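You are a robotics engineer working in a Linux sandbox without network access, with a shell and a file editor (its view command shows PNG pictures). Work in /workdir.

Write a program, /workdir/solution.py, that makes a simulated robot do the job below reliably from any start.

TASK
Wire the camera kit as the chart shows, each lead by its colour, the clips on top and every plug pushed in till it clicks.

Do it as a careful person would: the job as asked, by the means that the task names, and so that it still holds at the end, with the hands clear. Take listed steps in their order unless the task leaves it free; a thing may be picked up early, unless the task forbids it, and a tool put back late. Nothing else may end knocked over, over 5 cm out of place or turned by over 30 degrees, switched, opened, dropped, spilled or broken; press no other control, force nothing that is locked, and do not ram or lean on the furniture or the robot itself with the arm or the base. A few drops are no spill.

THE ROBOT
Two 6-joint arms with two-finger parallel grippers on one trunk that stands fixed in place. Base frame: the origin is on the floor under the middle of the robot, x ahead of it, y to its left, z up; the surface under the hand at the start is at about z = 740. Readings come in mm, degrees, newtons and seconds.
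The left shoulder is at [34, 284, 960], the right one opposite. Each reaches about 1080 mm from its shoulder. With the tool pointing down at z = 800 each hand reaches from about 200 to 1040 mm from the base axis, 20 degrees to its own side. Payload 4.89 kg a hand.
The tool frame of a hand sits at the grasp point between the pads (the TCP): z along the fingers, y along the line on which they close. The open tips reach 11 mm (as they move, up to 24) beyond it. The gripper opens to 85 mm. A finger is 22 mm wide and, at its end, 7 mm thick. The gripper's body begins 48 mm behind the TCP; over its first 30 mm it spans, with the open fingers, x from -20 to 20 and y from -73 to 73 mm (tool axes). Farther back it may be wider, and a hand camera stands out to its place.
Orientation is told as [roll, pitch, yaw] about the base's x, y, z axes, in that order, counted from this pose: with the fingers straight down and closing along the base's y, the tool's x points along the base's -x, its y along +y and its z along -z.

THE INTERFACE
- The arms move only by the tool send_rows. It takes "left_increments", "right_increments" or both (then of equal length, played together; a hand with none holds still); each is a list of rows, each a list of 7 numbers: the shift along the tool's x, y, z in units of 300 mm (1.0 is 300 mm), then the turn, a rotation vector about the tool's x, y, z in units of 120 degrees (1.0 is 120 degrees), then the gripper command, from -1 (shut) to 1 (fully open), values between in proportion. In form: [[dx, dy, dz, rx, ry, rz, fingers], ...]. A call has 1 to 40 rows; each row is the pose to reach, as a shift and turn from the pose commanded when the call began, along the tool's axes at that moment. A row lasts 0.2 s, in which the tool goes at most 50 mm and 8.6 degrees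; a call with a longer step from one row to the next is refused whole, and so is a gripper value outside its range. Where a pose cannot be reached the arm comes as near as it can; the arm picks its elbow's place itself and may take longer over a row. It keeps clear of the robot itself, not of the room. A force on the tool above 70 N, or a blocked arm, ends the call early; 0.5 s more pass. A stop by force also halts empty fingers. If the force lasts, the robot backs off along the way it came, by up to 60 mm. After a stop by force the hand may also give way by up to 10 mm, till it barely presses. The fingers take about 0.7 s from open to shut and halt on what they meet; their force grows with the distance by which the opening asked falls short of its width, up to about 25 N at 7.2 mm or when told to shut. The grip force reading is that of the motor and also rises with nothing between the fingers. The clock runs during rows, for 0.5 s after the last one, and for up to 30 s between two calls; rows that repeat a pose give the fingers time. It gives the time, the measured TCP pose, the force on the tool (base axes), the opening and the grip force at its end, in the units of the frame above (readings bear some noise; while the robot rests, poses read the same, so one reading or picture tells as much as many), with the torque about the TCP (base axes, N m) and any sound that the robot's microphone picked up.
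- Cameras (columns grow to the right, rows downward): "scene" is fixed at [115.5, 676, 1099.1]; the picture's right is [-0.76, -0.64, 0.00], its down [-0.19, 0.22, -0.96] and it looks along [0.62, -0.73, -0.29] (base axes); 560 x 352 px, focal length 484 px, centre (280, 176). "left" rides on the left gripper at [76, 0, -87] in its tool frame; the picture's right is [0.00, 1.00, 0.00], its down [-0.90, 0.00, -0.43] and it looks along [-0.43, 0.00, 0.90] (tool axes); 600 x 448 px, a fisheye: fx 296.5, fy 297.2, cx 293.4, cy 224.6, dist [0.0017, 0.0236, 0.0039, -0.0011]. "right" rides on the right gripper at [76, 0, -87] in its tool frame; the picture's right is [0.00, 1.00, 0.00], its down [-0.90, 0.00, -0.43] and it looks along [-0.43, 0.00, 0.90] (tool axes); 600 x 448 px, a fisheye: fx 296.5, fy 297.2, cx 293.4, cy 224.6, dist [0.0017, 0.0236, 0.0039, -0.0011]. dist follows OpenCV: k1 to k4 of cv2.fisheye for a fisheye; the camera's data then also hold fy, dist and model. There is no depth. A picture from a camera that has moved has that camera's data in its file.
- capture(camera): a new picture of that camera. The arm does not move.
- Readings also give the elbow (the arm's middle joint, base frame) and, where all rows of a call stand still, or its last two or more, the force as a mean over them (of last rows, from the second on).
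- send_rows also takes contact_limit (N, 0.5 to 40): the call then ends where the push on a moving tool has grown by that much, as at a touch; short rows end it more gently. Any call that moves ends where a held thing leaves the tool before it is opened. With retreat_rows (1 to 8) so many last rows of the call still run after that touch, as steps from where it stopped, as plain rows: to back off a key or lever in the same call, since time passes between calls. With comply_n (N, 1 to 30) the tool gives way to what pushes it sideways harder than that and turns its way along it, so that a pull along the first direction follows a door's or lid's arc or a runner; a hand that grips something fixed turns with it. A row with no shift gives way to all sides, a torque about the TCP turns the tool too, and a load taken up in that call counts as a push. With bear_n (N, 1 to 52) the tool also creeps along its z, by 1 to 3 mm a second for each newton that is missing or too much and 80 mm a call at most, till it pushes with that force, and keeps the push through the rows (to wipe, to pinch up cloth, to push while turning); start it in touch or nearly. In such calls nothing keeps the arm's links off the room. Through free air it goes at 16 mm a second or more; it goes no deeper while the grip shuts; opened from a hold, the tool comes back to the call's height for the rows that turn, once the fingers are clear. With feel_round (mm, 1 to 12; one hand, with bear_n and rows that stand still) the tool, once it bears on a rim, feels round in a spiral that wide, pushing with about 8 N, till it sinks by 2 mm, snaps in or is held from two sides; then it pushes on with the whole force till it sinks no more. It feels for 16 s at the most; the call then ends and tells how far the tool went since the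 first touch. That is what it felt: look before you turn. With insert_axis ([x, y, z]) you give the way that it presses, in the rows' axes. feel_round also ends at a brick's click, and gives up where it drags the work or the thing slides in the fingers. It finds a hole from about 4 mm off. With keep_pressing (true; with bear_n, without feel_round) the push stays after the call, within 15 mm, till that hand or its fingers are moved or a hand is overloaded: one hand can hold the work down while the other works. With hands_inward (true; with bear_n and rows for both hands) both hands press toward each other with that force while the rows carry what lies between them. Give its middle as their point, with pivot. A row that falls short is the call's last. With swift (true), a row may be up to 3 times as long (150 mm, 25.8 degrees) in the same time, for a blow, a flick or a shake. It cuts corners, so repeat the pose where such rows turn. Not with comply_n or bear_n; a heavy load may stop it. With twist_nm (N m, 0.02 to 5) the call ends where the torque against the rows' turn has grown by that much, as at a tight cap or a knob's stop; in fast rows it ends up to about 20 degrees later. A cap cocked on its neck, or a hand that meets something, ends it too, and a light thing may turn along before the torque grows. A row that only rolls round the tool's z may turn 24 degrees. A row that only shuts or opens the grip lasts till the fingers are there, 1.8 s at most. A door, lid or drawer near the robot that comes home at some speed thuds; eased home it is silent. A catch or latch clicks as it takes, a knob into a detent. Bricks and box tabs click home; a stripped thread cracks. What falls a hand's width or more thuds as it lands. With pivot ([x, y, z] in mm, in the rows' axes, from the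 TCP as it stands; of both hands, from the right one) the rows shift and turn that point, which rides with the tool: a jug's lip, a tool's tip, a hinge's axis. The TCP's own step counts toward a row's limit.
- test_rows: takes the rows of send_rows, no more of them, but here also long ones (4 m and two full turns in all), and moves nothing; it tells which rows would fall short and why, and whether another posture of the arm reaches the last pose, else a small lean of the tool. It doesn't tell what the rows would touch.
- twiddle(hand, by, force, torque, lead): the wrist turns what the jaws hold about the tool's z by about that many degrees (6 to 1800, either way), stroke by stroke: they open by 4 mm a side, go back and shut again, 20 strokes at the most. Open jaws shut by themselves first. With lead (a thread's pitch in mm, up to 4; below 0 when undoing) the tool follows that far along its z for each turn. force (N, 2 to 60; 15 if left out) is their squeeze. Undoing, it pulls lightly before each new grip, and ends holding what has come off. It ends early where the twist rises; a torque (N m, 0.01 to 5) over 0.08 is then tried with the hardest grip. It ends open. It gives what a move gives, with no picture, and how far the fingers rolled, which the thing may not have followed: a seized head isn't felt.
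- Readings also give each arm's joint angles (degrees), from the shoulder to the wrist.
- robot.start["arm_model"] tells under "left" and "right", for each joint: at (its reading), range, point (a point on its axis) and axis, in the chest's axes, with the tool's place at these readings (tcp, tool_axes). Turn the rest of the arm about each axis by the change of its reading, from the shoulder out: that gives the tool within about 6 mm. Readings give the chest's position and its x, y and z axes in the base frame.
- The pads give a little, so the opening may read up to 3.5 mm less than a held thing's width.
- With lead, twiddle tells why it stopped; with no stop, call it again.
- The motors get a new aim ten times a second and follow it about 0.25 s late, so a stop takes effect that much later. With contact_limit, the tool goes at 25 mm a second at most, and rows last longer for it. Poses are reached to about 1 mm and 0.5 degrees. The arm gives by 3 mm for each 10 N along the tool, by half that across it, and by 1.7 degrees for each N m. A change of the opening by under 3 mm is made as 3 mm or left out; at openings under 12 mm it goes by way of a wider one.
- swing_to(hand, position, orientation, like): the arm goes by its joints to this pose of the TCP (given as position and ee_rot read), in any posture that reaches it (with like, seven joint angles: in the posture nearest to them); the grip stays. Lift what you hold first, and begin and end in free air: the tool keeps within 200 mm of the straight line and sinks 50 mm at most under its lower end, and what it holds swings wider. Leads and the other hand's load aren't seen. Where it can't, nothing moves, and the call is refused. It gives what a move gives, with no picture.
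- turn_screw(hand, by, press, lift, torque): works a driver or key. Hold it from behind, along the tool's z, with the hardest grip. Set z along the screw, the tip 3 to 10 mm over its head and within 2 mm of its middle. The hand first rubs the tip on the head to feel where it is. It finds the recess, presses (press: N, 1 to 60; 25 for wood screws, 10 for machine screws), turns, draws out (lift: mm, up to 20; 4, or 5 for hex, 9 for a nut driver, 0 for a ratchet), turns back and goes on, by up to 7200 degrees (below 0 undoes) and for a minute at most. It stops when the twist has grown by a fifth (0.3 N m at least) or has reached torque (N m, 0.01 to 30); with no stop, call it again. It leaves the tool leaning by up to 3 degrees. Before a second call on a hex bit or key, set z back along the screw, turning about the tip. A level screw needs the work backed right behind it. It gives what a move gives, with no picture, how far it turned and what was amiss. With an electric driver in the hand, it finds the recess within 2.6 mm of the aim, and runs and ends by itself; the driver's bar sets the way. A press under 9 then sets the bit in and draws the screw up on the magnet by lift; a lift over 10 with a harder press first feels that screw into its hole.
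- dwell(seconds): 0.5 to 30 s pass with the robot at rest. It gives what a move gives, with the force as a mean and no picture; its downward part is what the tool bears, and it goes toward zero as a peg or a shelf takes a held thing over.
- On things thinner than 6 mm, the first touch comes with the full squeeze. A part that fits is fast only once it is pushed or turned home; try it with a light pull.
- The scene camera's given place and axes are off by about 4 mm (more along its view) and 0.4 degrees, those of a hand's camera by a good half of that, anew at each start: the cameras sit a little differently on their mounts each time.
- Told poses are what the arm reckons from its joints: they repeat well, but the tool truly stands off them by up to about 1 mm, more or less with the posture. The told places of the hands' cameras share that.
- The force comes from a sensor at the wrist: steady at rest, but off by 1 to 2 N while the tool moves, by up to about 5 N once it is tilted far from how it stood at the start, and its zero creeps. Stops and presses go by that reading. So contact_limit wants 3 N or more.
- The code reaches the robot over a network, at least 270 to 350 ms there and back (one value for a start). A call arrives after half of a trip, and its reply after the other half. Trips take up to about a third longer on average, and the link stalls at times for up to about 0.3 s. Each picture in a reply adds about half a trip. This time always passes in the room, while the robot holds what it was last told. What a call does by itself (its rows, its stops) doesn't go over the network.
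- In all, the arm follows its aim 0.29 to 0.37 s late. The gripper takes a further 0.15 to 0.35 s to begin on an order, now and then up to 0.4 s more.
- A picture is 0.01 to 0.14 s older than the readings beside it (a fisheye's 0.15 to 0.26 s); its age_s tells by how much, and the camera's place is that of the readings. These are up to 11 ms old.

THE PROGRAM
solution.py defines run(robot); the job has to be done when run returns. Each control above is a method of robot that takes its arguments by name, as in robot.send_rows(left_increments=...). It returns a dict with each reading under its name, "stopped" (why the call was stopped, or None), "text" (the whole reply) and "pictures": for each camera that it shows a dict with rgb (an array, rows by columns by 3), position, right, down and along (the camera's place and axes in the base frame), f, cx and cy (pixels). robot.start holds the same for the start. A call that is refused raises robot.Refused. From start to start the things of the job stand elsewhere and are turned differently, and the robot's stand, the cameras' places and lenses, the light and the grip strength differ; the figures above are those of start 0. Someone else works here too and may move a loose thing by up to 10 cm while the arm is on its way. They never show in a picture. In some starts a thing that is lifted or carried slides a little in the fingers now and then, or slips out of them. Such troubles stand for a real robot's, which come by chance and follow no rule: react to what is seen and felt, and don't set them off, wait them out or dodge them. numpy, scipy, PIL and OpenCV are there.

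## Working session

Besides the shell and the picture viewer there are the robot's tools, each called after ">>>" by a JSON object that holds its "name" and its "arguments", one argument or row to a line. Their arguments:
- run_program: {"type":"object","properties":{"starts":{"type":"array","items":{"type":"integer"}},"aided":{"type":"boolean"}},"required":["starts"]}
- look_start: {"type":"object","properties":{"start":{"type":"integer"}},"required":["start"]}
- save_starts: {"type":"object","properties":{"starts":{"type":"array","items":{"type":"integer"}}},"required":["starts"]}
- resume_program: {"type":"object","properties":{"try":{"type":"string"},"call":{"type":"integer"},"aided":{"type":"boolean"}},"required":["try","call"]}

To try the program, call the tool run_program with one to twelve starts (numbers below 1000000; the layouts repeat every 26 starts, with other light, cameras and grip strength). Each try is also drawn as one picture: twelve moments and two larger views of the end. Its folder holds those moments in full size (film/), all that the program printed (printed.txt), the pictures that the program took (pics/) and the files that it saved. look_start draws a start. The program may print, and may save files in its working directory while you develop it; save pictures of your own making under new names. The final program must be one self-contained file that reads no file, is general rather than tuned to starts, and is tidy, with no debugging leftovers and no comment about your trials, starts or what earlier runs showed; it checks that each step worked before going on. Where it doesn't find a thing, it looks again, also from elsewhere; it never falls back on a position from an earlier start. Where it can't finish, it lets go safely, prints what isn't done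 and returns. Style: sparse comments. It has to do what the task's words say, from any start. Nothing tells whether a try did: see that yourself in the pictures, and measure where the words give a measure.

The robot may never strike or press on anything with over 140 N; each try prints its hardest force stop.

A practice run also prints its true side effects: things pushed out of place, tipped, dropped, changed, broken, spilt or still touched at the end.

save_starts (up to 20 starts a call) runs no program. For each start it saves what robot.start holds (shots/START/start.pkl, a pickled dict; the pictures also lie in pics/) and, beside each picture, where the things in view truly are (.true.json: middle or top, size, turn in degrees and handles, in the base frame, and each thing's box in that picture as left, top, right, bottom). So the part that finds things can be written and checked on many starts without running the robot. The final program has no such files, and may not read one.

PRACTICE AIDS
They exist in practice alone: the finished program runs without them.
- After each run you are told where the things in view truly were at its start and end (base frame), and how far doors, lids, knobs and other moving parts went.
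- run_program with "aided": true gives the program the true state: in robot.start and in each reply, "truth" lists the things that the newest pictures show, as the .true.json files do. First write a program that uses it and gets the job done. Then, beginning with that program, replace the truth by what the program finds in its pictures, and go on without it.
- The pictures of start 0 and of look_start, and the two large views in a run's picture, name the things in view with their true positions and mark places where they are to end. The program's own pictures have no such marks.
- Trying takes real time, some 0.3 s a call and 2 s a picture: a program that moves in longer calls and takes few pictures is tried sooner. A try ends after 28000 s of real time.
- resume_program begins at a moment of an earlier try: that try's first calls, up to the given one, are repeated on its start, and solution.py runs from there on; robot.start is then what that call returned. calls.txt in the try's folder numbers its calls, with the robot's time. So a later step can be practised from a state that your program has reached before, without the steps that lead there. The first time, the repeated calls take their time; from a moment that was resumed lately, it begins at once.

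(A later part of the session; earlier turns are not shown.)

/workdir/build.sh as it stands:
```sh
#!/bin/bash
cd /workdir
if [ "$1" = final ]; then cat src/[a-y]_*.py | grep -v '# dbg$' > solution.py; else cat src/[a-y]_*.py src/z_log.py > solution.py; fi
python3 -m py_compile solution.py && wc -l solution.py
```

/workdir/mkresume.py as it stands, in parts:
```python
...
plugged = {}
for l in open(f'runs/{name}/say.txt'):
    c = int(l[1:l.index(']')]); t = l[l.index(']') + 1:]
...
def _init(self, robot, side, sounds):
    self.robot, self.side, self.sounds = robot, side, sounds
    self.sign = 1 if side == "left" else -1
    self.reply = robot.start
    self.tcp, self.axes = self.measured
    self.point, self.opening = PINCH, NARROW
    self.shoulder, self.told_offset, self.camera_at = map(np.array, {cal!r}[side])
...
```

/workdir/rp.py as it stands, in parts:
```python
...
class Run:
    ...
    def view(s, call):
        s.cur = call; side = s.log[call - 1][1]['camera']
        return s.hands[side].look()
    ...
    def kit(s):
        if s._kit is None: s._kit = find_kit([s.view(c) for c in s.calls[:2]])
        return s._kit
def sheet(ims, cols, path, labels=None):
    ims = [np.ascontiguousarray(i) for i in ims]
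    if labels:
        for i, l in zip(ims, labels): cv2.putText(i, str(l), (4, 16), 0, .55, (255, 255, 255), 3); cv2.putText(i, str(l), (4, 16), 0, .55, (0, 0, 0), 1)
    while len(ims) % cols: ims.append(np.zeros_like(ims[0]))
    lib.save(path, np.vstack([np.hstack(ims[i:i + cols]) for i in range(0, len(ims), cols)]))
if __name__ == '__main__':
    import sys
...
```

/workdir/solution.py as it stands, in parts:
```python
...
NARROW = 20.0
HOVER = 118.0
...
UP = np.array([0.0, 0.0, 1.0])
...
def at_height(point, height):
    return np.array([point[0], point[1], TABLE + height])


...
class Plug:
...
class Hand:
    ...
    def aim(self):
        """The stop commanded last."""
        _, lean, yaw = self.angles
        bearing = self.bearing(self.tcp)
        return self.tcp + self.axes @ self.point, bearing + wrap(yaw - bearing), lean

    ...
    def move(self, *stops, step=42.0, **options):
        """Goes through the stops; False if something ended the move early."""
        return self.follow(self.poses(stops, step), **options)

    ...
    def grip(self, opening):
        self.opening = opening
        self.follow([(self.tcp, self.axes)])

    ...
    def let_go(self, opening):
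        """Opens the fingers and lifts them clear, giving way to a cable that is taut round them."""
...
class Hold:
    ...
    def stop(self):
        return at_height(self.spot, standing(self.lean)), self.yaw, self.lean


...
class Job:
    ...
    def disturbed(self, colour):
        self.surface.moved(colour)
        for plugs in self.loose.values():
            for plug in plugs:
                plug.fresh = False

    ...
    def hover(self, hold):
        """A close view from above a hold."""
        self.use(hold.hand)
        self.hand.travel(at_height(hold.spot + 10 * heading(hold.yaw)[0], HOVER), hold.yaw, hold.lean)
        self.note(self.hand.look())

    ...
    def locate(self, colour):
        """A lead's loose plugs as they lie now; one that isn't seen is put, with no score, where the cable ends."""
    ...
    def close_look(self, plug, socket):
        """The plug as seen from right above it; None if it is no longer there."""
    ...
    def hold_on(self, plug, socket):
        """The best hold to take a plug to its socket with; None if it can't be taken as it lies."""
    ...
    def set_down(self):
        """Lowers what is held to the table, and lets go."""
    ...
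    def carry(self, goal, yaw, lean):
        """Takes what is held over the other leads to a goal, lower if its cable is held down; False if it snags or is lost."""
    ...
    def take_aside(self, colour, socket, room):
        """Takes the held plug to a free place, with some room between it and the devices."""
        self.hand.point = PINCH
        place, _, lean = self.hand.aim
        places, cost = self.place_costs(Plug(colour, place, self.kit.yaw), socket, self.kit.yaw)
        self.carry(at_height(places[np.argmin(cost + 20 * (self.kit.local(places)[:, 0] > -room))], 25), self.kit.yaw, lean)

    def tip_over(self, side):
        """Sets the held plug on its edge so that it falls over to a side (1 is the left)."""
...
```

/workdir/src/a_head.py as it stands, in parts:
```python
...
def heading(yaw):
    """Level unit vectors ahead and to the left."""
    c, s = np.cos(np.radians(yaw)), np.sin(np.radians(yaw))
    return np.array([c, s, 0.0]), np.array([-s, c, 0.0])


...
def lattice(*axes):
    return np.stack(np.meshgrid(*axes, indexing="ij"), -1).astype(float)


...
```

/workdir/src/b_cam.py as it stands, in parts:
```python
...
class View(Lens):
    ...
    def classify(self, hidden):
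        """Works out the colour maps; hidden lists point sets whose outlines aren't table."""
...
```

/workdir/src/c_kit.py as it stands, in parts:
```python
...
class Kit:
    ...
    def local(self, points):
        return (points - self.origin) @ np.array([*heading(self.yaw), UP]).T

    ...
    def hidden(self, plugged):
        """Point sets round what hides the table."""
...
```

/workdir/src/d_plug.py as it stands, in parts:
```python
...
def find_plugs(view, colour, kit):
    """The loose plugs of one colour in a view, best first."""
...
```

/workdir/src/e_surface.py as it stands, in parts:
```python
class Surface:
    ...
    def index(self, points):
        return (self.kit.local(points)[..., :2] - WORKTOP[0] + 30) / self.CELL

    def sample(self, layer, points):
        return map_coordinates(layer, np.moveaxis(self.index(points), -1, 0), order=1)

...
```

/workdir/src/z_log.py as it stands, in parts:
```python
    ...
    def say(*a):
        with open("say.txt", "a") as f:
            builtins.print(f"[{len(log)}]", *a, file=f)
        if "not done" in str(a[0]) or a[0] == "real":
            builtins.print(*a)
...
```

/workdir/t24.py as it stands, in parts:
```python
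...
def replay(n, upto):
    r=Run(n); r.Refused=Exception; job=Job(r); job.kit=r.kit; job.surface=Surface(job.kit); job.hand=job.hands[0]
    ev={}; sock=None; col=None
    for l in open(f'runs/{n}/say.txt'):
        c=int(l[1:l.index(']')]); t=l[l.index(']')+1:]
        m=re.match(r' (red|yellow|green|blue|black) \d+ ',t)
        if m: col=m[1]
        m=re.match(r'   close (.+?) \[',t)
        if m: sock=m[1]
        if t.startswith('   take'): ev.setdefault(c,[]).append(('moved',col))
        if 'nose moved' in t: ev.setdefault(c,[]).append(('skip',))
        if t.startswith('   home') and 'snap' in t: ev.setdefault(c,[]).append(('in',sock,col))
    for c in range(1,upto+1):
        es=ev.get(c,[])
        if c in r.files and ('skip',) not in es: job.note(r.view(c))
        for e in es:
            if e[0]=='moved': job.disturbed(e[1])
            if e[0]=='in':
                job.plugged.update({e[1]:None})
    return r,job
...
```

```bash
cd /workdir && for s in 4 10; do cut -c1-150 runs/029_start$s/say.txt; done; cat > t26.py <<'EOF'
"""Rectified crops of the plugs at close looks."""
from rp import *
import sys
def crop(v, p, s=5):
    g = lattice(np.arange(36, -26, -1/s), np.arange(18, -18, -1/s))
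    return v.sample(v.picture['rgb'], p.at + g @ np.array(heading(p.yaw)))
def closes(name):
    r = Run(name)
    colour = None
    for l in open(f'runs/{name}/say.txt'):
        c = int(l[1:l.index(']')]); t = l[l.index(']') + 1:]
        m = re.match(r' (red|yellow|green|blue|black) \d', t)
        if m: colour = m[1]
        m = re.match(r' close (\w+) \(array\(\[(.*?),(.*?),', t)
        if m: colour = m[1]; xy = [float(m[2]), float(m[3])]
        else:
            m = re.match(r'   close .*? \[\s*(\S+)\s+(\S+?)\s*\]', t)
            if not m: continue
            xy = [float(m[1]), float(m[2])]
        if colour == 'black': continue
        v = r.view(max(k for k in r.calls if k <= c)); v.classify(r.kit.hidden({}))
        ps = find_plugs(v, colour, r.kit)
        if not ps: continue
        p = min(ps, key=lambda p: np.linalg.norm(r.kit.local(p.at)[:2] - xy))
        yield c, v, p, t
if __name__ == '__main__':
    ims = []; lab = []
    for n in sys.argv[1:]:
        k = 0
        for c, v, p, t in closes(n):
            ims.append(crop(v, p, 4)); lab.append(f'{c} {t.split()[-1]}'); k += 1
        while len(ims) % 12: ims.append(np.zeros_like(ims[0])); lab.append('')
    sheet(ims, 12, 'v/s.png', lab)
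EOF
python3 t26.py 029_start4 029_start10 029_start11 029_start5
```

```text
[11] close red (array([-48.,  81.,   6.]), 6, np.float64(0.88)) next 1
[14]   take 14.0
[17]   tipped at 14.0 [ 1.9 -0.1  2.1] 14.0
[28] close red (array([-108.,  310.,    6.]), 52, np.float64(0.88)) next -1
[31]   take 14.0
[34]   tipped at 14.3 [-1.3 -2.7  0.7] 14.0
[45] close red (array([-118.,  290.,    6.]), 40, np.float64(0.89)) next -1
[48]   take 14.0
[51]   tipped at 14.2 [-2.1 -2.6  1.5] 14.0
[62] close red (array([-121.,  330.,    6.]), 56, np.float64(0.87)) next -1
[65]   take 14.0
[68]   tipped at 14.1 [-1.2 -2.6  0.8] 14.0
[79] close red (array([-120.,  305.,    6.]), 44, np.float64(0.88)) next 1
[82]   take 14.0
[85]   tipped at 14.1 [1.3 0.3 3. ] 14.0
[96] close red (array([-108.,  261.,    6.]), 24, np.float64(0.88)) next 1
[99]   take 14.0
[102]   tipped at 14.1 [ 1.  -0.1  3. ] 14.0
[113] close red (array([-106.,  284.,    6.]), 31, np.float64(0.88)) next 0
[117] close green (array([-146.,   41.,    6.]), 35, np.float64(0.87)) next -1
[120]   take 14.0
[123]   tipped at 16.1 [-1.4 -2.2  1.1] 14.0
[134] close green (array([-117.,  151.,    6.]), 21, np.float64(0.89)) next 1
[137]   take 14.0
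[140]   tipped at 14.3 [1.1 0.  2.8] 14.0
[151] close green (array([-131.,  118.,    6.]), 8, np.float64(0.89)) next 1
[154]   take 14.0
[157]   tipped at 14.1 [1.4 0.1 2.5] 14.0
[168] close green (array([-109.,  134.,    6.]), 11, np.float64(0.89)) next 1
[171]   take 14.0
[174]   tipped at 14.2 [ 1.7 -0.1  2. ] 14.0
[185] close green (array([-136.,  121.,    6.]), 7, np.float64(0.88)) next 0
[186] not done: no plug in DOOR, YARD, TILL, port 1, port 2, port 4, UPLINK, DC IN, RECORDER, SUPPLY
[186] real 1011 in calls 939 pictures 28 78
[11] close red (array([-164.,   64.,    6.]), 10, np.float64(0.91)) next 1
[14]   take 14.1
[17]   tipped at 14.2 [-1.4  5.7  3. ] 14.1
[28] close red (array([-111.,  319.,    6.]), 36, np.float64(0.89)) next -1
[31]   take 14.1
[34]   tipped at 14.5 [ 2.  -4.5  0.3] 14.1
[45] close red (array([-114.,  297.,    6.]), 26, np.float64(0.9)) next -1
[48]   take 14.1
[51]   tipped at 14.5 [ 2.  -4.6  0.6] 14.1
[62] close red (array([-117.,  337.,    6.]), 35, np.float64(0.89)) next -1
[65]   take 14.1
[68]   tipped at 14.4 [ 2.1 -4.2  0.7] 14.1
[79] close red (array([-113.,  304.,    6.]), 22, np.float64(0.9)) next 1
[82]   take 14.1
[85]   tipped at 14.5 [-2.2  5.2  3. ] 14.1
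[96] close red (array([-111.,  266.,    6.]), 4, np.float64(0.9)) next 1
[99]   take 14.1
[102]   tipped at 14.2 [-2.   4.7  4. ] 14.1
[113] close red (array([-106.,  285.,    6.]), 15, np.float64(0.9)) next 0
[117] close yellow (array([-144.,  237.,    6.]), -11, np.float64(0.89)) next -1
[120]   take 14.1
[123]   tipped at 16.7 [ 2.6 -4.2 -0.1] 14.1
[134] close yellow (array([-113.,  203.,    6.]), -6, np.float64(0.88)) next 1
[137]   take 14.1
[140]   tipped at 14.4 [-2.5  4.9  4.1] 14.1
[151] close yellow (array([-112.,  224.,    6.]), -6, np.float64(0.88)) next 1
[154]   take 14.1
[157]   tipped at 14.4 [-2.   4.8  4.2] 14.1
[168] close yellow (array([-114.,  185.,    6.]), -16, np.float64(0.89)) next 1
[171]   take 14.1
[174]   tipped at 14.2 [-1.5  4.9  3.8] 14.1
[185] close yellow (array([-114.,  208.,    6.]), -11, np.float64(0.87)) next 0
[186] not done: no plug in DOOR, YARD, TILL, port 1, port 2, port 4, UPLINK, DC IN, RECORDER, SUPPLY
[186] real 967 in calls 890 pictures 28 81
```

View /workdir/v/s.png

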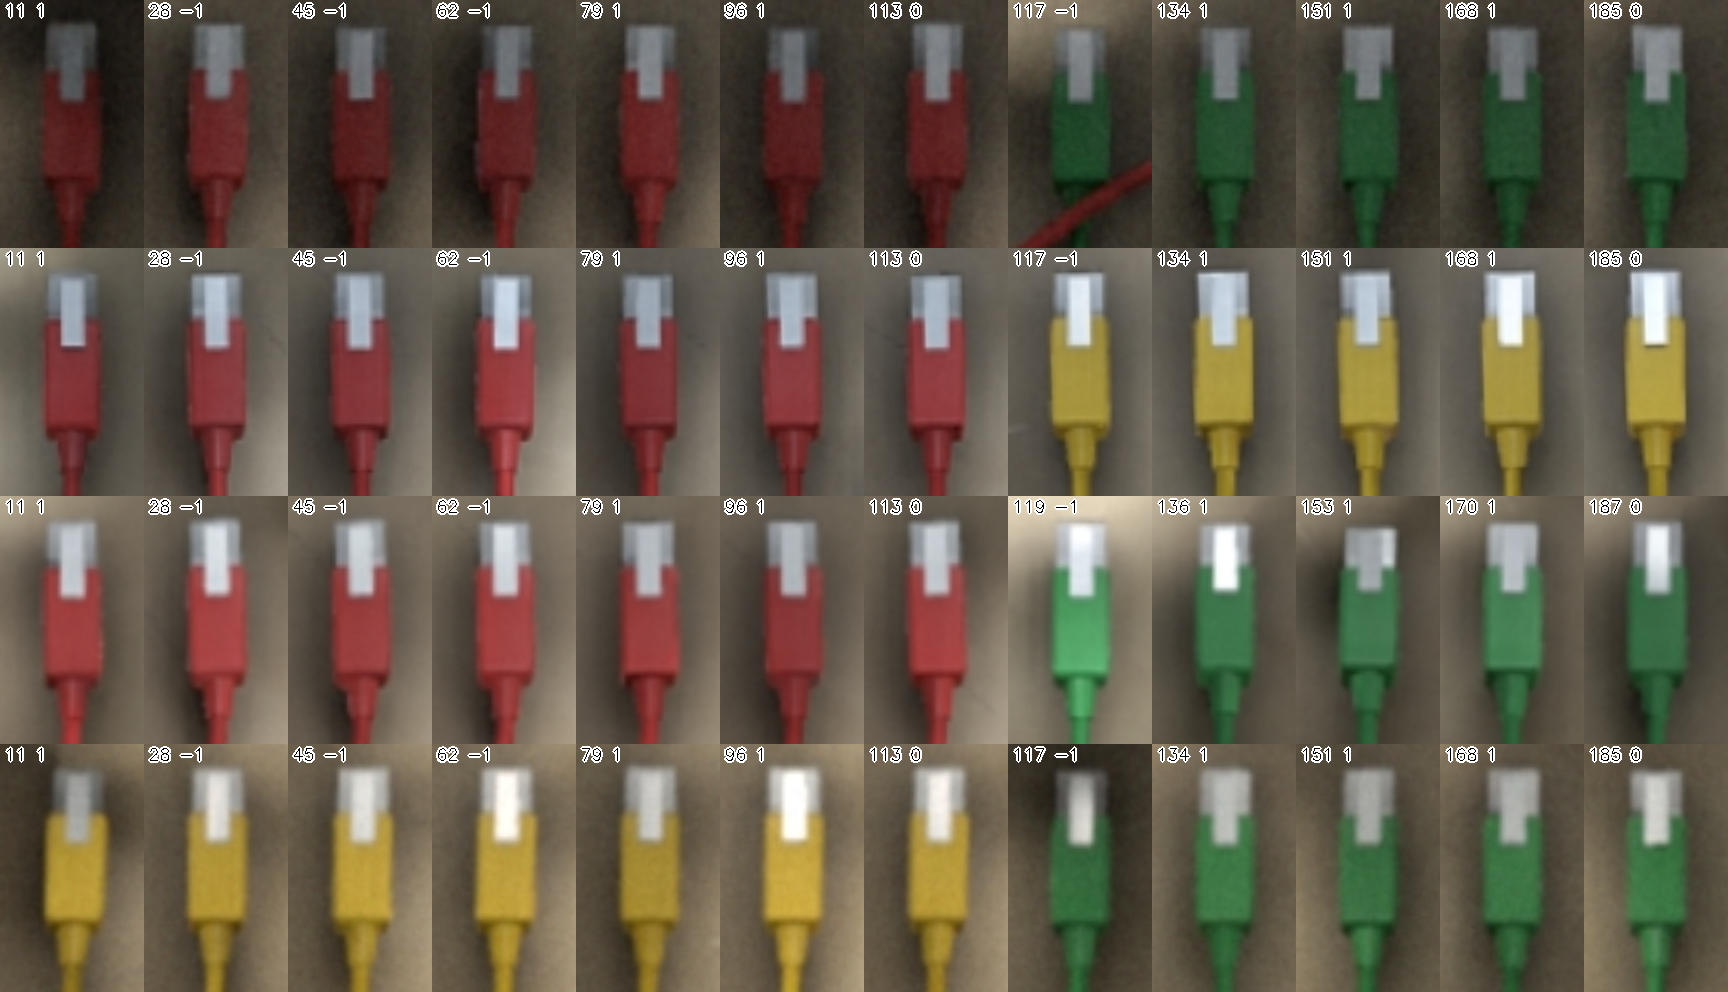

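```bash
cd /workdir && cat > t27.py <<'EOF'
from t26 import *
ims=[];lab=[]
for n,lo,hi in (('028_start104',190,420),('022_start78',0,9999)):
    for c,v,p,t in closes(n):
        if lo<c<hi and p.colour=='red': ims.append(crop(v,p,5)); lab.append(f'{c}')
sheet(ims[:30],10,'v/s.png',lab)
EOF
python3 t27.py; grep -n "take\|no hold\|close" runs/022_start78/say.txt | tail -40 | cut -c1-120
```

```text
90:[202]   close DOOR [-111.6  257.6] 47 0.82 [0. 0.] ('left', 0, False, -5.0)
91:[206]   take -1.0 13.1
97:[217]   close DOOR [-79.4 258.8] 35 0.82 [0. 0.] ('left', 0, False, -5.0)
98:[221]   take -0.8 17.9
99:[221]   no hold -0.8 17.9
104:[228]   close port 1 [-88.8 105. ] -10 0.9 [139. 162.] None
107:[234]   take 2.9 0.0
108:[234]   no hold 2.9 0.0
113:[241]   close DOOR [-84.4 258.7] 38 0.8 [0. 0.] None
115:[245]   take -0.6 18.9
116:[245]   no hold -0.6 18.9
121:[252]   close port 1 [-89.9 101.3] -10 0.89 [128. 149.] None
123:[255]   take 5.9 13.1
128:[265]   close DOOR [-121.3  211. ] 65 0.81 [0. 0.] ('left', 0, False, -5.0)
129:[269]   take -0.8 18.9
130:[269]   no hold -0.8 18.9
135:[276]   close DOOR [-122.7  212.7] 69 0.79 [139.   0.] None
138:[282]   take -0.5 7.7
139:[282]   no hold -0.5 7.7
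144:[289]   close port 1 [-73.6  26.1] -25 0.89 [145.   2.] None
147:[295]   take 4.0 3.2
152:[305]   close port 1 [-135.8   33.3] -42 0.89 [ 0. 19.] ('left', 6, False, -5.0)
153:[309]   take -1.0 13.1
159:[320]   close port 1 [-73.9  30.3] -11 0.9 [134.   0.] None
162:[326]   take -0.6 3.5
169:[338]   close port 1 [-110.5   39.5] -15 0.89 [130.   1.] None
172:[344]   take -0.6 2.6
177:[356]   close DOOR [-418.6  134.5] 154 0.83 [0. 0.] None
179:[360]   take -0.4 14.1
184:[372]   close DOOR [-362.3  226.7] 91 0.85 [0. 0.] ('left', 0, False, -5.0)
185:[376]   take -0.5 14.1
191:[387]   close DOOR [-98.9 272.1] 12 0.85 [0. 0.] ('left', 0, False, -5.0)
192:[391]   take -0.7 17.6
193:[391]   no hold -0.7 17.6
198:[398]   close port 1 [-136.8   40.7] -47 0.89 [  0. 145.] ('left', 0, True, -5.0)
199:[401]   take 4.7 13.1
205:[412]   close port 1 [-83.1  36.4] -13 0.9 [0. 0.] ('left', 0, False, -5.0)
206:[416]   take -0.8 12.8
212:[427]   close DOOR [-139.8  206.3] 22 0.87 [0. 0.] ('left', 0, False, -5.0)
213:[431]   take -0.8 14.1
```

View /workdir/v/s.png

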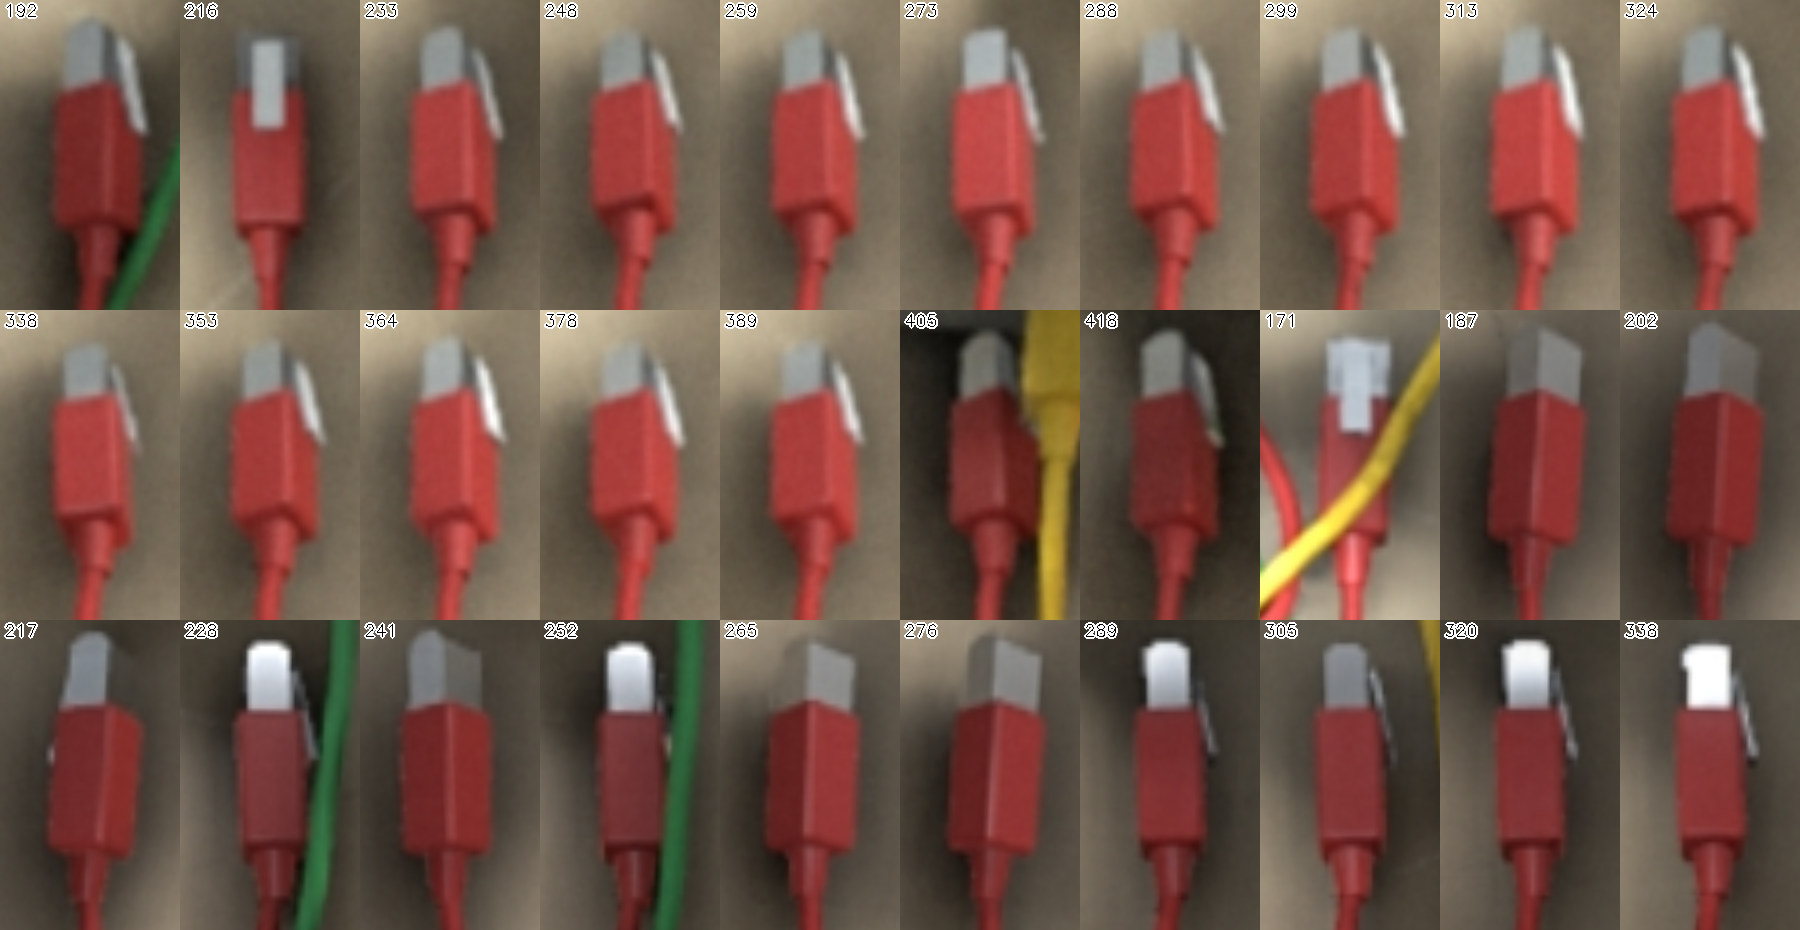

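```bash
cd /workdir && cat > exp_a.py <<'EOF'

def _grab(self, colour, socket):
    plugs = self.locate(colour)
    plug = self.close_look(plugs[0], socket)
    print("close", colour, plug and (self.kit.local(plug.at).round(), round(plug.yaw), round(plug.score, 2)), "next", 0)
    self.misses.clear()
    hold = self.hold_on(plug, socket)
    if not hold:
        print("no hold"); return None
    if hold.hand is not self.hand: self.hover(hold)
    hand, (low, yaw, lean) = self.hand, hold.stop()
    hand.opening = NARROW + 2
    hand.move((at_height(low, HOVER - 25), yaw, lean), (low + 20 * UP, yaw, lean), step=28)
    hand.move((low, yaw, lean), step=4, contact_limit=5)
    hand.grip(0.0)
    print("  take", hand.width)
    self.disturbed(colour)
    return plug

def _work(self):
    colour, socket = "red", "DOOR"
    self.lead = colour
    for what in PLAN:
        plug = _grab(self, colour, socket)
        if not plug: return
        hand = self.hand
        if what == "tip":
            self.take_aside(colour, socket, 110)
            self.tip_over(1)
            hand.let_go(NARROW)
        elif what == "end":
            hand.let_go(NARROW)
        else:
            far, bearing, yaw = what
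            goal = at_height(self.kit.socket("port 1", 40) + far * heading(self.kit.yaw + bearing)[0], 25)
            print("  stretch", self.carry(goal, yaw, hand.aim[2]), hand.force, hand.width)
            self.set_down()
        self.loose[colour] = [Plug(colour, at_height(hand.aim[0], 6), 0)]
Job.work = _work
EOF
python3 mkresume.py 028_start104 229 && cat exp_a.py >> solution.py && echo 'PLAN = ["tip", "tip", (330, 140, 130), (360, 150, 150), "end"]' >> solution.py; sed -n 225,233p runs/028_start104/calls.txt | cut -c1-150
```

```text
1492 solution.py
['UPLINK', 'RECORDER', 'TILL', 'port 4', 'port 2', 'YARD', 'DC IN', 'SUPPLY', 'port 1']
225 553.9 s send_rows
226 555.1 s send_rows
227 557.1 s send_rows
228 558.6 s send_rows
229 560.0 s send_rows
230 562.4 s send_rows
231 562.8 s capture
232 566.1 s send_rows
233 566.5 s capture
```

>>> {"name": "resume_program", "arguments": {
  "try": "028_start104",
  "call": 229,
  "aided": true
}}

```text
start 104: the program crashed; ended at 560 s after 0 calls; force stops 0; side effects: none; picture: runs/030_start104/film.png
truly, at the start (base frame, mm): red lead middle [562.0, 169.0, 743.0]; red plug middle [701.0, 219.0, 747.0], turned -95.0 degrees; red plug middle [674.0, 71.0, 746.0], turned -104.0 degrees; yellow lead middle [586.0, 266.0, 744.0]; yellow plug middle [670.0, 380.0, 746.0], turned -63.0 degrees; yellow plug middle [731.0, 268.0, 746.0], turned -63.0 degrees; green lead middle [664.0, -15.0, 743.0]; green plug middle [775.0, 74.0, 746.0], turned -78.0 degrees; green plug middle [803.0, -51.0, 746.0], turned -78.0 degrees; blue lead middle [523.0, -109.0, 743.0]; blue plug middle [641.0, -40.0, 747.0], turned -89.0 degrees; blue plug middle [660.0, -162.0, 746.0], turned -86.0 degrees;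 black lead middle [651.0, -342.0, 743.0]; black plug middle [791.0, -365.0, 746.0], turned -126.0 degrees; black plug middle [716.0, -468.0, 746.0], turned -126.0 degrees
truly, at the end (base frame, mm): red lead middle [699.0, 148.0, 765.0]; red plug middle [741.0, 278.0, 752.0], turned -81.0 degrees; red plug middle [819.0, 45.0, 766.0], turned -90.0 degrees; yellow lead middle [721.0, 152.0, 774.0]; yellow plug middle [819.0, 235.0, 766.0], turned -90.0 degrees; yellow plug middle [818.0, 16.0, 766.0], turned -90.0 degrees; green lead middle [693.0, 44.0, 752.0]; green plug middle [819.0, 130.0, 766.0], turned -90.0 degrees; green plug middle [819.0, -42.0, 766.0], turned -90.0 degrees; blue lead middle [692.0, -136.0, 750.0]; blue plug middle [819.0, -73.0, 766.0], turned -90.0 degrees; blue plug middle [819.0, -205.0, 766.0], turned -90.0 degrees; black lead middle [707.0, -249.0, 752.0]; black plug middle [817.0, -108.0, 766.0], turned -89.0 degrees; black plug middle [817.0, -392.0, 766.0], turned -90.0 degrees; wiring chart middle [1084.0, -48.0, 873.0], turned -90.0 degrees
real 0 in calls 0 pictures 0 0
Traceback (most recent call last):
  File "solution.py", line 1487, in run
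    _run(Spy())
    ~~~~^^^^^^^
  File "solution.py", line 1448, in run
    job.work()
    ~~~~~~~~^^
  File "solution.py", line 1533, in _work
    plug = _grab(self, colour, socket)
  File "solution.py", line 1512, in _grab
    plugs = self.locate(colour)
  File "solution.py", line 976, in locate
    self.look_over(ahead, np.clip(left, -500, 380))
    ~~~~~~~~~~~~~~^^^^^^^^^^^^^^^^^^^^^^^^^^^^^^^^^
  File "solution.py", line 946, in look_over
    self.hand.travel(*stop)
    ~~~~~~~~~~~~~~~~^^^^^^^
  File "solution.py", line 797, in travel
    return self.move(*self.rise(), (place, yaw, lean))
           ~~~~~~~~~^^^^^^^^^^^^^^^^^^^^^^^^^^^^^^^^^^
  File "solution.py", line 775, in move
    return self.follow(self.poses(stops, step), **options)
                       ~~~~~~~~~~^^^^^^^^^^^^^
  File "solution.py", line 739, in poses
    for stop in [np.hstack([*stop, self.roll]) for stop in stops]:
                                   ^^^^^^^^^
AttributeError: 'Hand' object has no attribute 'roll'
```

```bash
cd /workdir && sed -i 's/self.point, self.opening = PINCH, NARROW/self.point, self.opening, self.roll = PINCH, NARROW, 0.0/' mkresume.py && python3 mkresume.py 028_start104 229 && cat exp_a.py >> solution.py && echo 'PLAN = ["tip", "tip", (330, 140, 130), (360, 150, 150), "end"]' >> solution.py
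```

```text
1492 solution.py
['UPLINK', 'RECORDER', 'TILL', 'port 4', 'port 2', 'YARD', 'DC IN', 'SUPPLY', 'port 1']
```

>>> {"name": "resume_program", "arguments": {
  "try": "028_start104",
  "call": 229,
  "aided": true
}}

```text
start 104: the program ran to its end; ended at 737 s after 69 calls; force stops 0; side effects: none; picture: runs/031_start104/film.png
truly, at the start (base frame, mm): red lead middle [562.0, 169.0, 743.0]; red plug middle [701.0, 219.0, 747.0], turned -95.0 degrees; red plug middle [674.0, 71.0, 746.0], turned -104.0 degrees; yellow lead middle [586.0, 266.0, 744.0]; yellow plug middle [670.0, 380.0, 746.0], turned -63.0 degrees; yellow plug middle [731.0, 268.0, 746.0], turned -63.0 degrees; green lead middle [664.0, -15.0, 743.0]; green plug middle [775.0, 74.0, 746.0], turned -78.0 degrees; green plug middle [803.0, -51.0, 746.0], turned -78.0 degrees; blue lead middle [523.0, -109.0, 743.0]; blue plug middle [641.0, -40.0, 747.0], turned -89.0 degrees; blue plug middle [660.0, -162.0, 746.0], turned -86.0 degrees; black lead middle [651.0, -342.0, 743.0]; black plug middle [791.0, -365.0, 746.0], turned -126.0 degrees; black plug middle [716.0, -468.0, 746.0], turned -126.0 degrees
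truly, at the end (base frame, mm): red lead middle [669.0, 152.0, 767.0]; red plug middle [546.0, 246.0, 747.0], turned 58.0 degrees; red plug middle [819.0, 45.0, 766.0], turned -90.0 degrees; yellow lead middle [706.0, 145.0, 768.0]; yellow plug middle [819.0, 235.0, 766.0], turned -90.0 degrees; yellow plug middle [818.0, 16.0, 766.0], turned -91.0 degrees; green lead middle [693.0, 45.0, 752.0]; green plug middle [819.0, 130.0, 766.0], turned -90.0 degrees; green plug middle [819.0, -42.0, 766.0], turned -90.0 degrees; blue lead middle [692.0, -136.0, 750.0]; blue plug middle [819.0, -73.0, 766.0], turned -90.0 degrees; blue plug middle [819.0, -205.0, 766.0], turned -90.0 degrees; black lead middle [707.0, -249.0, 752.0]; black plug middle [817.0, -108.0, 766.0], turned -89.0 degrees
not done: no plug in DOOR
real 484 in calls 470 pictures 10 27
```

```bash
cd /workdir; cut -c1-150 runs/031_start104/say.txt; cat > mp.py <<'EOF'
"""All pictures of a run, upright, on one sheet."""
import sys, glob, cv2, numpy as np
fs = [f for f in sorted(glob.glob(f'runs/{sys.argv[1]}/pics/*.png')) if '/000_' not in f]
if len(sys.argv) > 2: fs = fs[int(sys.argv[2]):int(sys.argv[3])]
ims = [np.ascontiguousarray(cv2.imread(f)[::-1, ::-1][60:, 60:540]) for f in fs]
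for i, f in zip(ims, fs): cv2.putText(i, f.split('/')[-1], (4, 16), 0, .55, (255, 255, 255), 2)
while len(ims) % 4: ims.append(np.zeros_like(ims[0]))
cv2.imwrite('v/s.png', np.vstack([np.hstack(ims[i:i + 4]) for i in range(0, len(ims), 4)]))
EOF
python3 mp.py 031_start104
```

```text
[4] close red (array([-90., 234.,   6.]), 40, np.float64(0.84)) next 0
[7]   take 12.7
[10]   tipped at 13.2 [ 0.5  0.4 -0.3] 12.7
[21] close red (array([-117.,  274.,    6.]), 52, np.float64(0.84)) next 0
[24]   take 12.7
[27]   tipped at 13.0 [0.2 0.3 0.9] 12.7
[38] close red (array([-137.,  278.,    6.]), 59, np.float64(0.84)) next 0
[41]   take 13.1
[42]   stretch True [ 0.8 -0.8  0.6] 12.7
[50] close red (array([-261.,  199.,    6.]), 144, np.float64(0.84)) next 0
[53]   take 14.1
[54]   stretch True [ 1.2 -0.3 -0.6] 14.1
[62] close red (array([-279.,  203.,    6.]), 148, np.float64(0.87)) next 0
[65]   take 14.1
[69] not done: no plug in DOOR
[69] real 484 in calls 470 pictures 10 27
```

View /workdir/v/s.png

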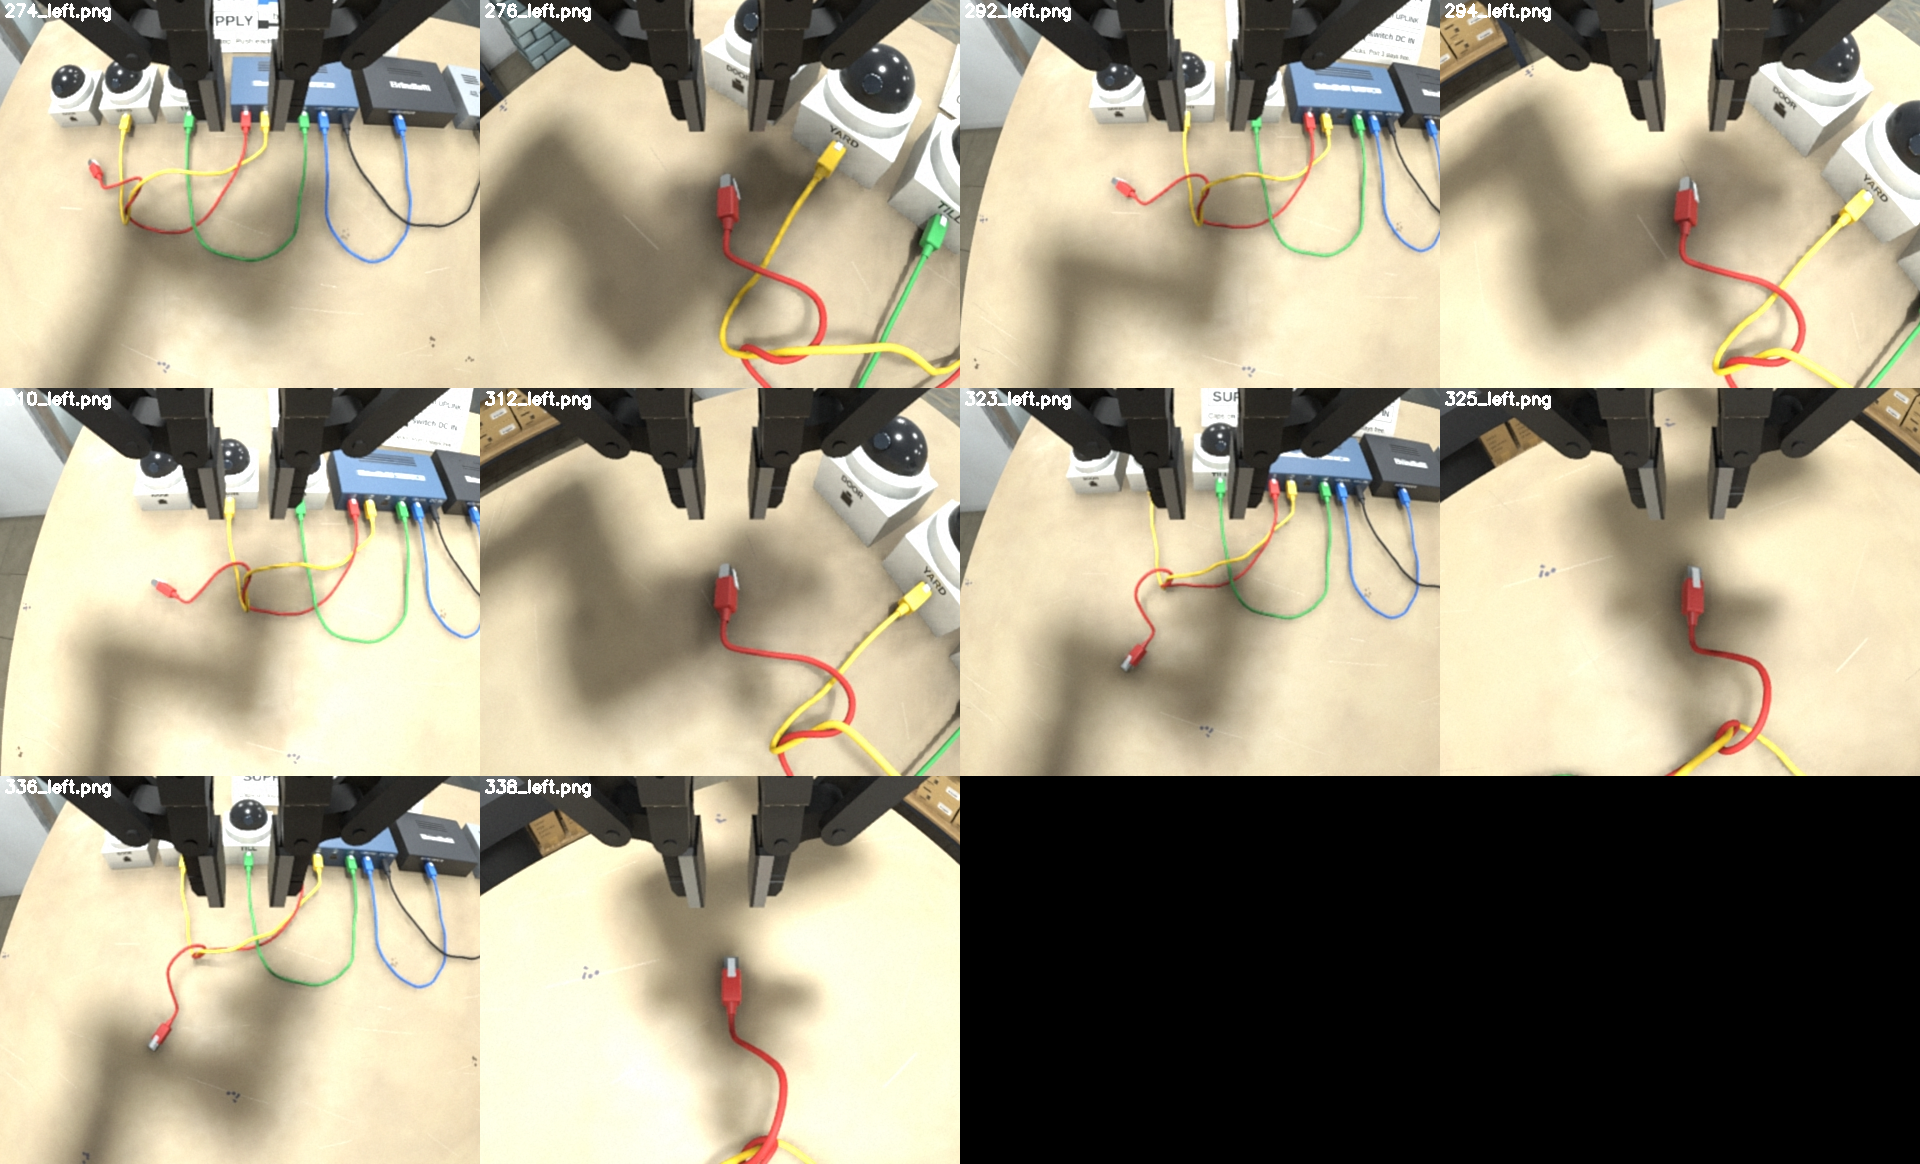

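```bash
cd /workdir && python3 - <<'EOF'
import glob,re
# widths at plug grips, and what the hold looked like
import collections
W=collections.Counter()
for f in sorted(glob.glob('runs/0[12][0-9]_*/say.txt')):
    if int(f[5:8])<17 or int(f[5:8])>28: continue
    L=open(f).read().split('\n'); colour=None
    for i,l in enumerate(L):
        m=re.match(r'\[\d+\] (red|yellow|green|blue|black) \d',l)
        if m: colour=m[1]
        m=re.match(r'\[\d+\]   take (\S+) (\S+)',l)
        if m and colour!='black':
            w=float(m[2]); prev=L[i-1]
            if 'close' in prev:
                W[w]+=1
                if not 13.75<w<14.25 and 'start104' not in f and '022_start78' not in f: print(f[5:-8], w, m[1], prev[-75:], '|', L[i+1][:110])
print(sorted(W.items()))
EOF
```

```text
017_start28 18.7 -0.9 [183]   close [-53.2 -28. ] -31 0.78 [0. 0.] ('left', 0, np.False_, -5.0) | [187]   no hold -0.9 18.7
017_start28 13.3 -1.0 [296]   close [-55.3 -32.5] -33 0.8 [0. 0.] ('left', 0, np.False_, -5.0) | [302]   nose moved [-3.  -0.4 -5.2] dip -6.0 match 0.55 socket [-2.9 -0.   0. ] 0.97 True 0.74
017_start28 12.9 -0.7 [339]   close [-54.4 -29.3] -27 0.84 [0. 0.] ('left', 0, np.False_, -5.0) | [345]   nose moved [-3.4 -0.3 -4.8] dip -6.3 match 0.59 socket [-3.  -0.4  0. ] 0.89 True 0.89
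017_start28 13.3 -0.7 [382]   close [-56.3 -29.2] -28 0.86 [0. 0.] ('left', 0, np.False_, -5.0) | [388]   nose moved [-4.5  0.6 -4. ] dip -5.9 match 0.59 socket [-3.3 -0.4  0. ] 0.91 True 0.84
017_start34 14.4 5.0 30]   close [-113.8   86.2] 29 0.89 [  0. 161.] ('left', 0, np.True_, -5.0) | [235]   nose moved [ 0.3  0.1 -4.3] dip -2.8 match 0.83 socket [-1.9  0.3  0. ] 1.0 True 0.71
018_start28 12.9 -1.0 lose port 2 [-54.5 -29.1] -28 0.84 clip -1 [0. 0.] ('left', 0, False, -5.0) | [11]   nose moved [-5.  -0.4 -3.2] dip -7.4 match 0.58 socket [-3.1 -0.5  0. ] 0.97 yellow 0 13.3
018_start28 12.9 -0.8 close port 2 [-75.9 -45.1] -18 0.86 clip 1 [0. 0.] ('left', 0, False, -5.0) | [63]   nose moved [-2.  -0.2  1.5] dip 6.8 match 0.57 socket [-3.  -0.3  0. ] 0.99 yellow 1 12.9
018_start28 13.3 -0.9 ose port 2 [-110.3  -42.9] -32 0.84 clip 1 [0. 0.] ('left', 0, False, -5.0) | [80]   nose moved [-4.1 -0.3 -4.4] dip -9.5 match 0.6 socket [-2.9 -0.5  0. ] 0.93 yellow 0 13.3
018_start28 13.3 -1.1 ose port 2 [-101.   -41.2] -26 0.84 clip 1 [0. 0.] ('left', 0, False, -5.0) | [97]   nose moved [-6.7  0.9 -2. ] dip -5.1 match 0.55 socket [-2.8 -0.3  0. ] 0.75 yellow 1 12.9
018_start28 17.2 -1.0 ose port 2 [-111.7  -50.7] -26 0.82 clip 1 [0. 4.] ('left', 0, False, -5.0) | [112]   no hold -1.0 17.2
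019_start28 13.3 -1.1 lose port 2 [-55.1 -28.9] -28 0.84 clip -1 [0. 0.] ('left', 0, False, -5.0) | [11]   nose moved [-5.9  0.2 -2.7] dip -6.3 match 0.58 socket [-3.  -0.5  0. ] 1.0 yellow 0 13.3
020_start41 14.5 5.5 45]   close port 1 [-91.4 -44.5] -52 0.85 [ 1. 20.] ('left', 0, True, -5.0) | [150]   nose moved [-3.6 -0.2  0.4] dip 0.8 match 0.82 socket [-2.6  0.9  0. ] 1.0 red True 14.1
020_start43 14.4 5.1  close RECORDER [-138.4 -326.8] -22 0.82 [ 0. 12.] ('right', 0, True, -5.0) | [104]   nose moved [-2.  -0.2 -2.9] dip -5.9 match 0.84 socket [-1.5  1.3  0. ] 0.94 blue True 14.0
027_start78 14.4 4.8 171]   close DOOR [-92.7  87.8] 55 0.84 [  0. 112.] ('left', 0, True, -5.0) | [176]   nose moved [-0.7 -0.1  0.4] dip 1.9 match 0.76 socket [-0.8 -0.4  0. ] 1.0 red True 14.1
028_start111 14.4 4.9   close port 2 [-103.3  255.5] -10 0.85 [  1. 108.] ('left', 0, True, -5.0) | [86]   nose moved [-2.2 -0.  -3.1] dip -6.4 match 0.81 socket [0.3 1.3 0. ] 1.0 yellow True 14.0
028_start115 14.5 0.3    close UPLINK [-182.1  -79.8] 16 0.88 [ 0. 37.] ('right', 6, False, -5.0) | [171]   nose moved [-4.6 -0.1 -2.1] dip -4.7 match 0.85 socket [-1.  -0.9  0. ] 0.98 blue True 13.9
[(12.8, 1), (12.9, 3), (13.1, 7), (13.3, 5), (13.7, 1), (13.9, 132), (14.0, 285), (14.1, 171), (14.4, 4), (14.5, 2), (16.3, 1), (16.7, 2), (17.2, 1), (17.3, 2), (17.6, 1), (17.9, 1), (18.7, 1), (18.9, 1)]
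```

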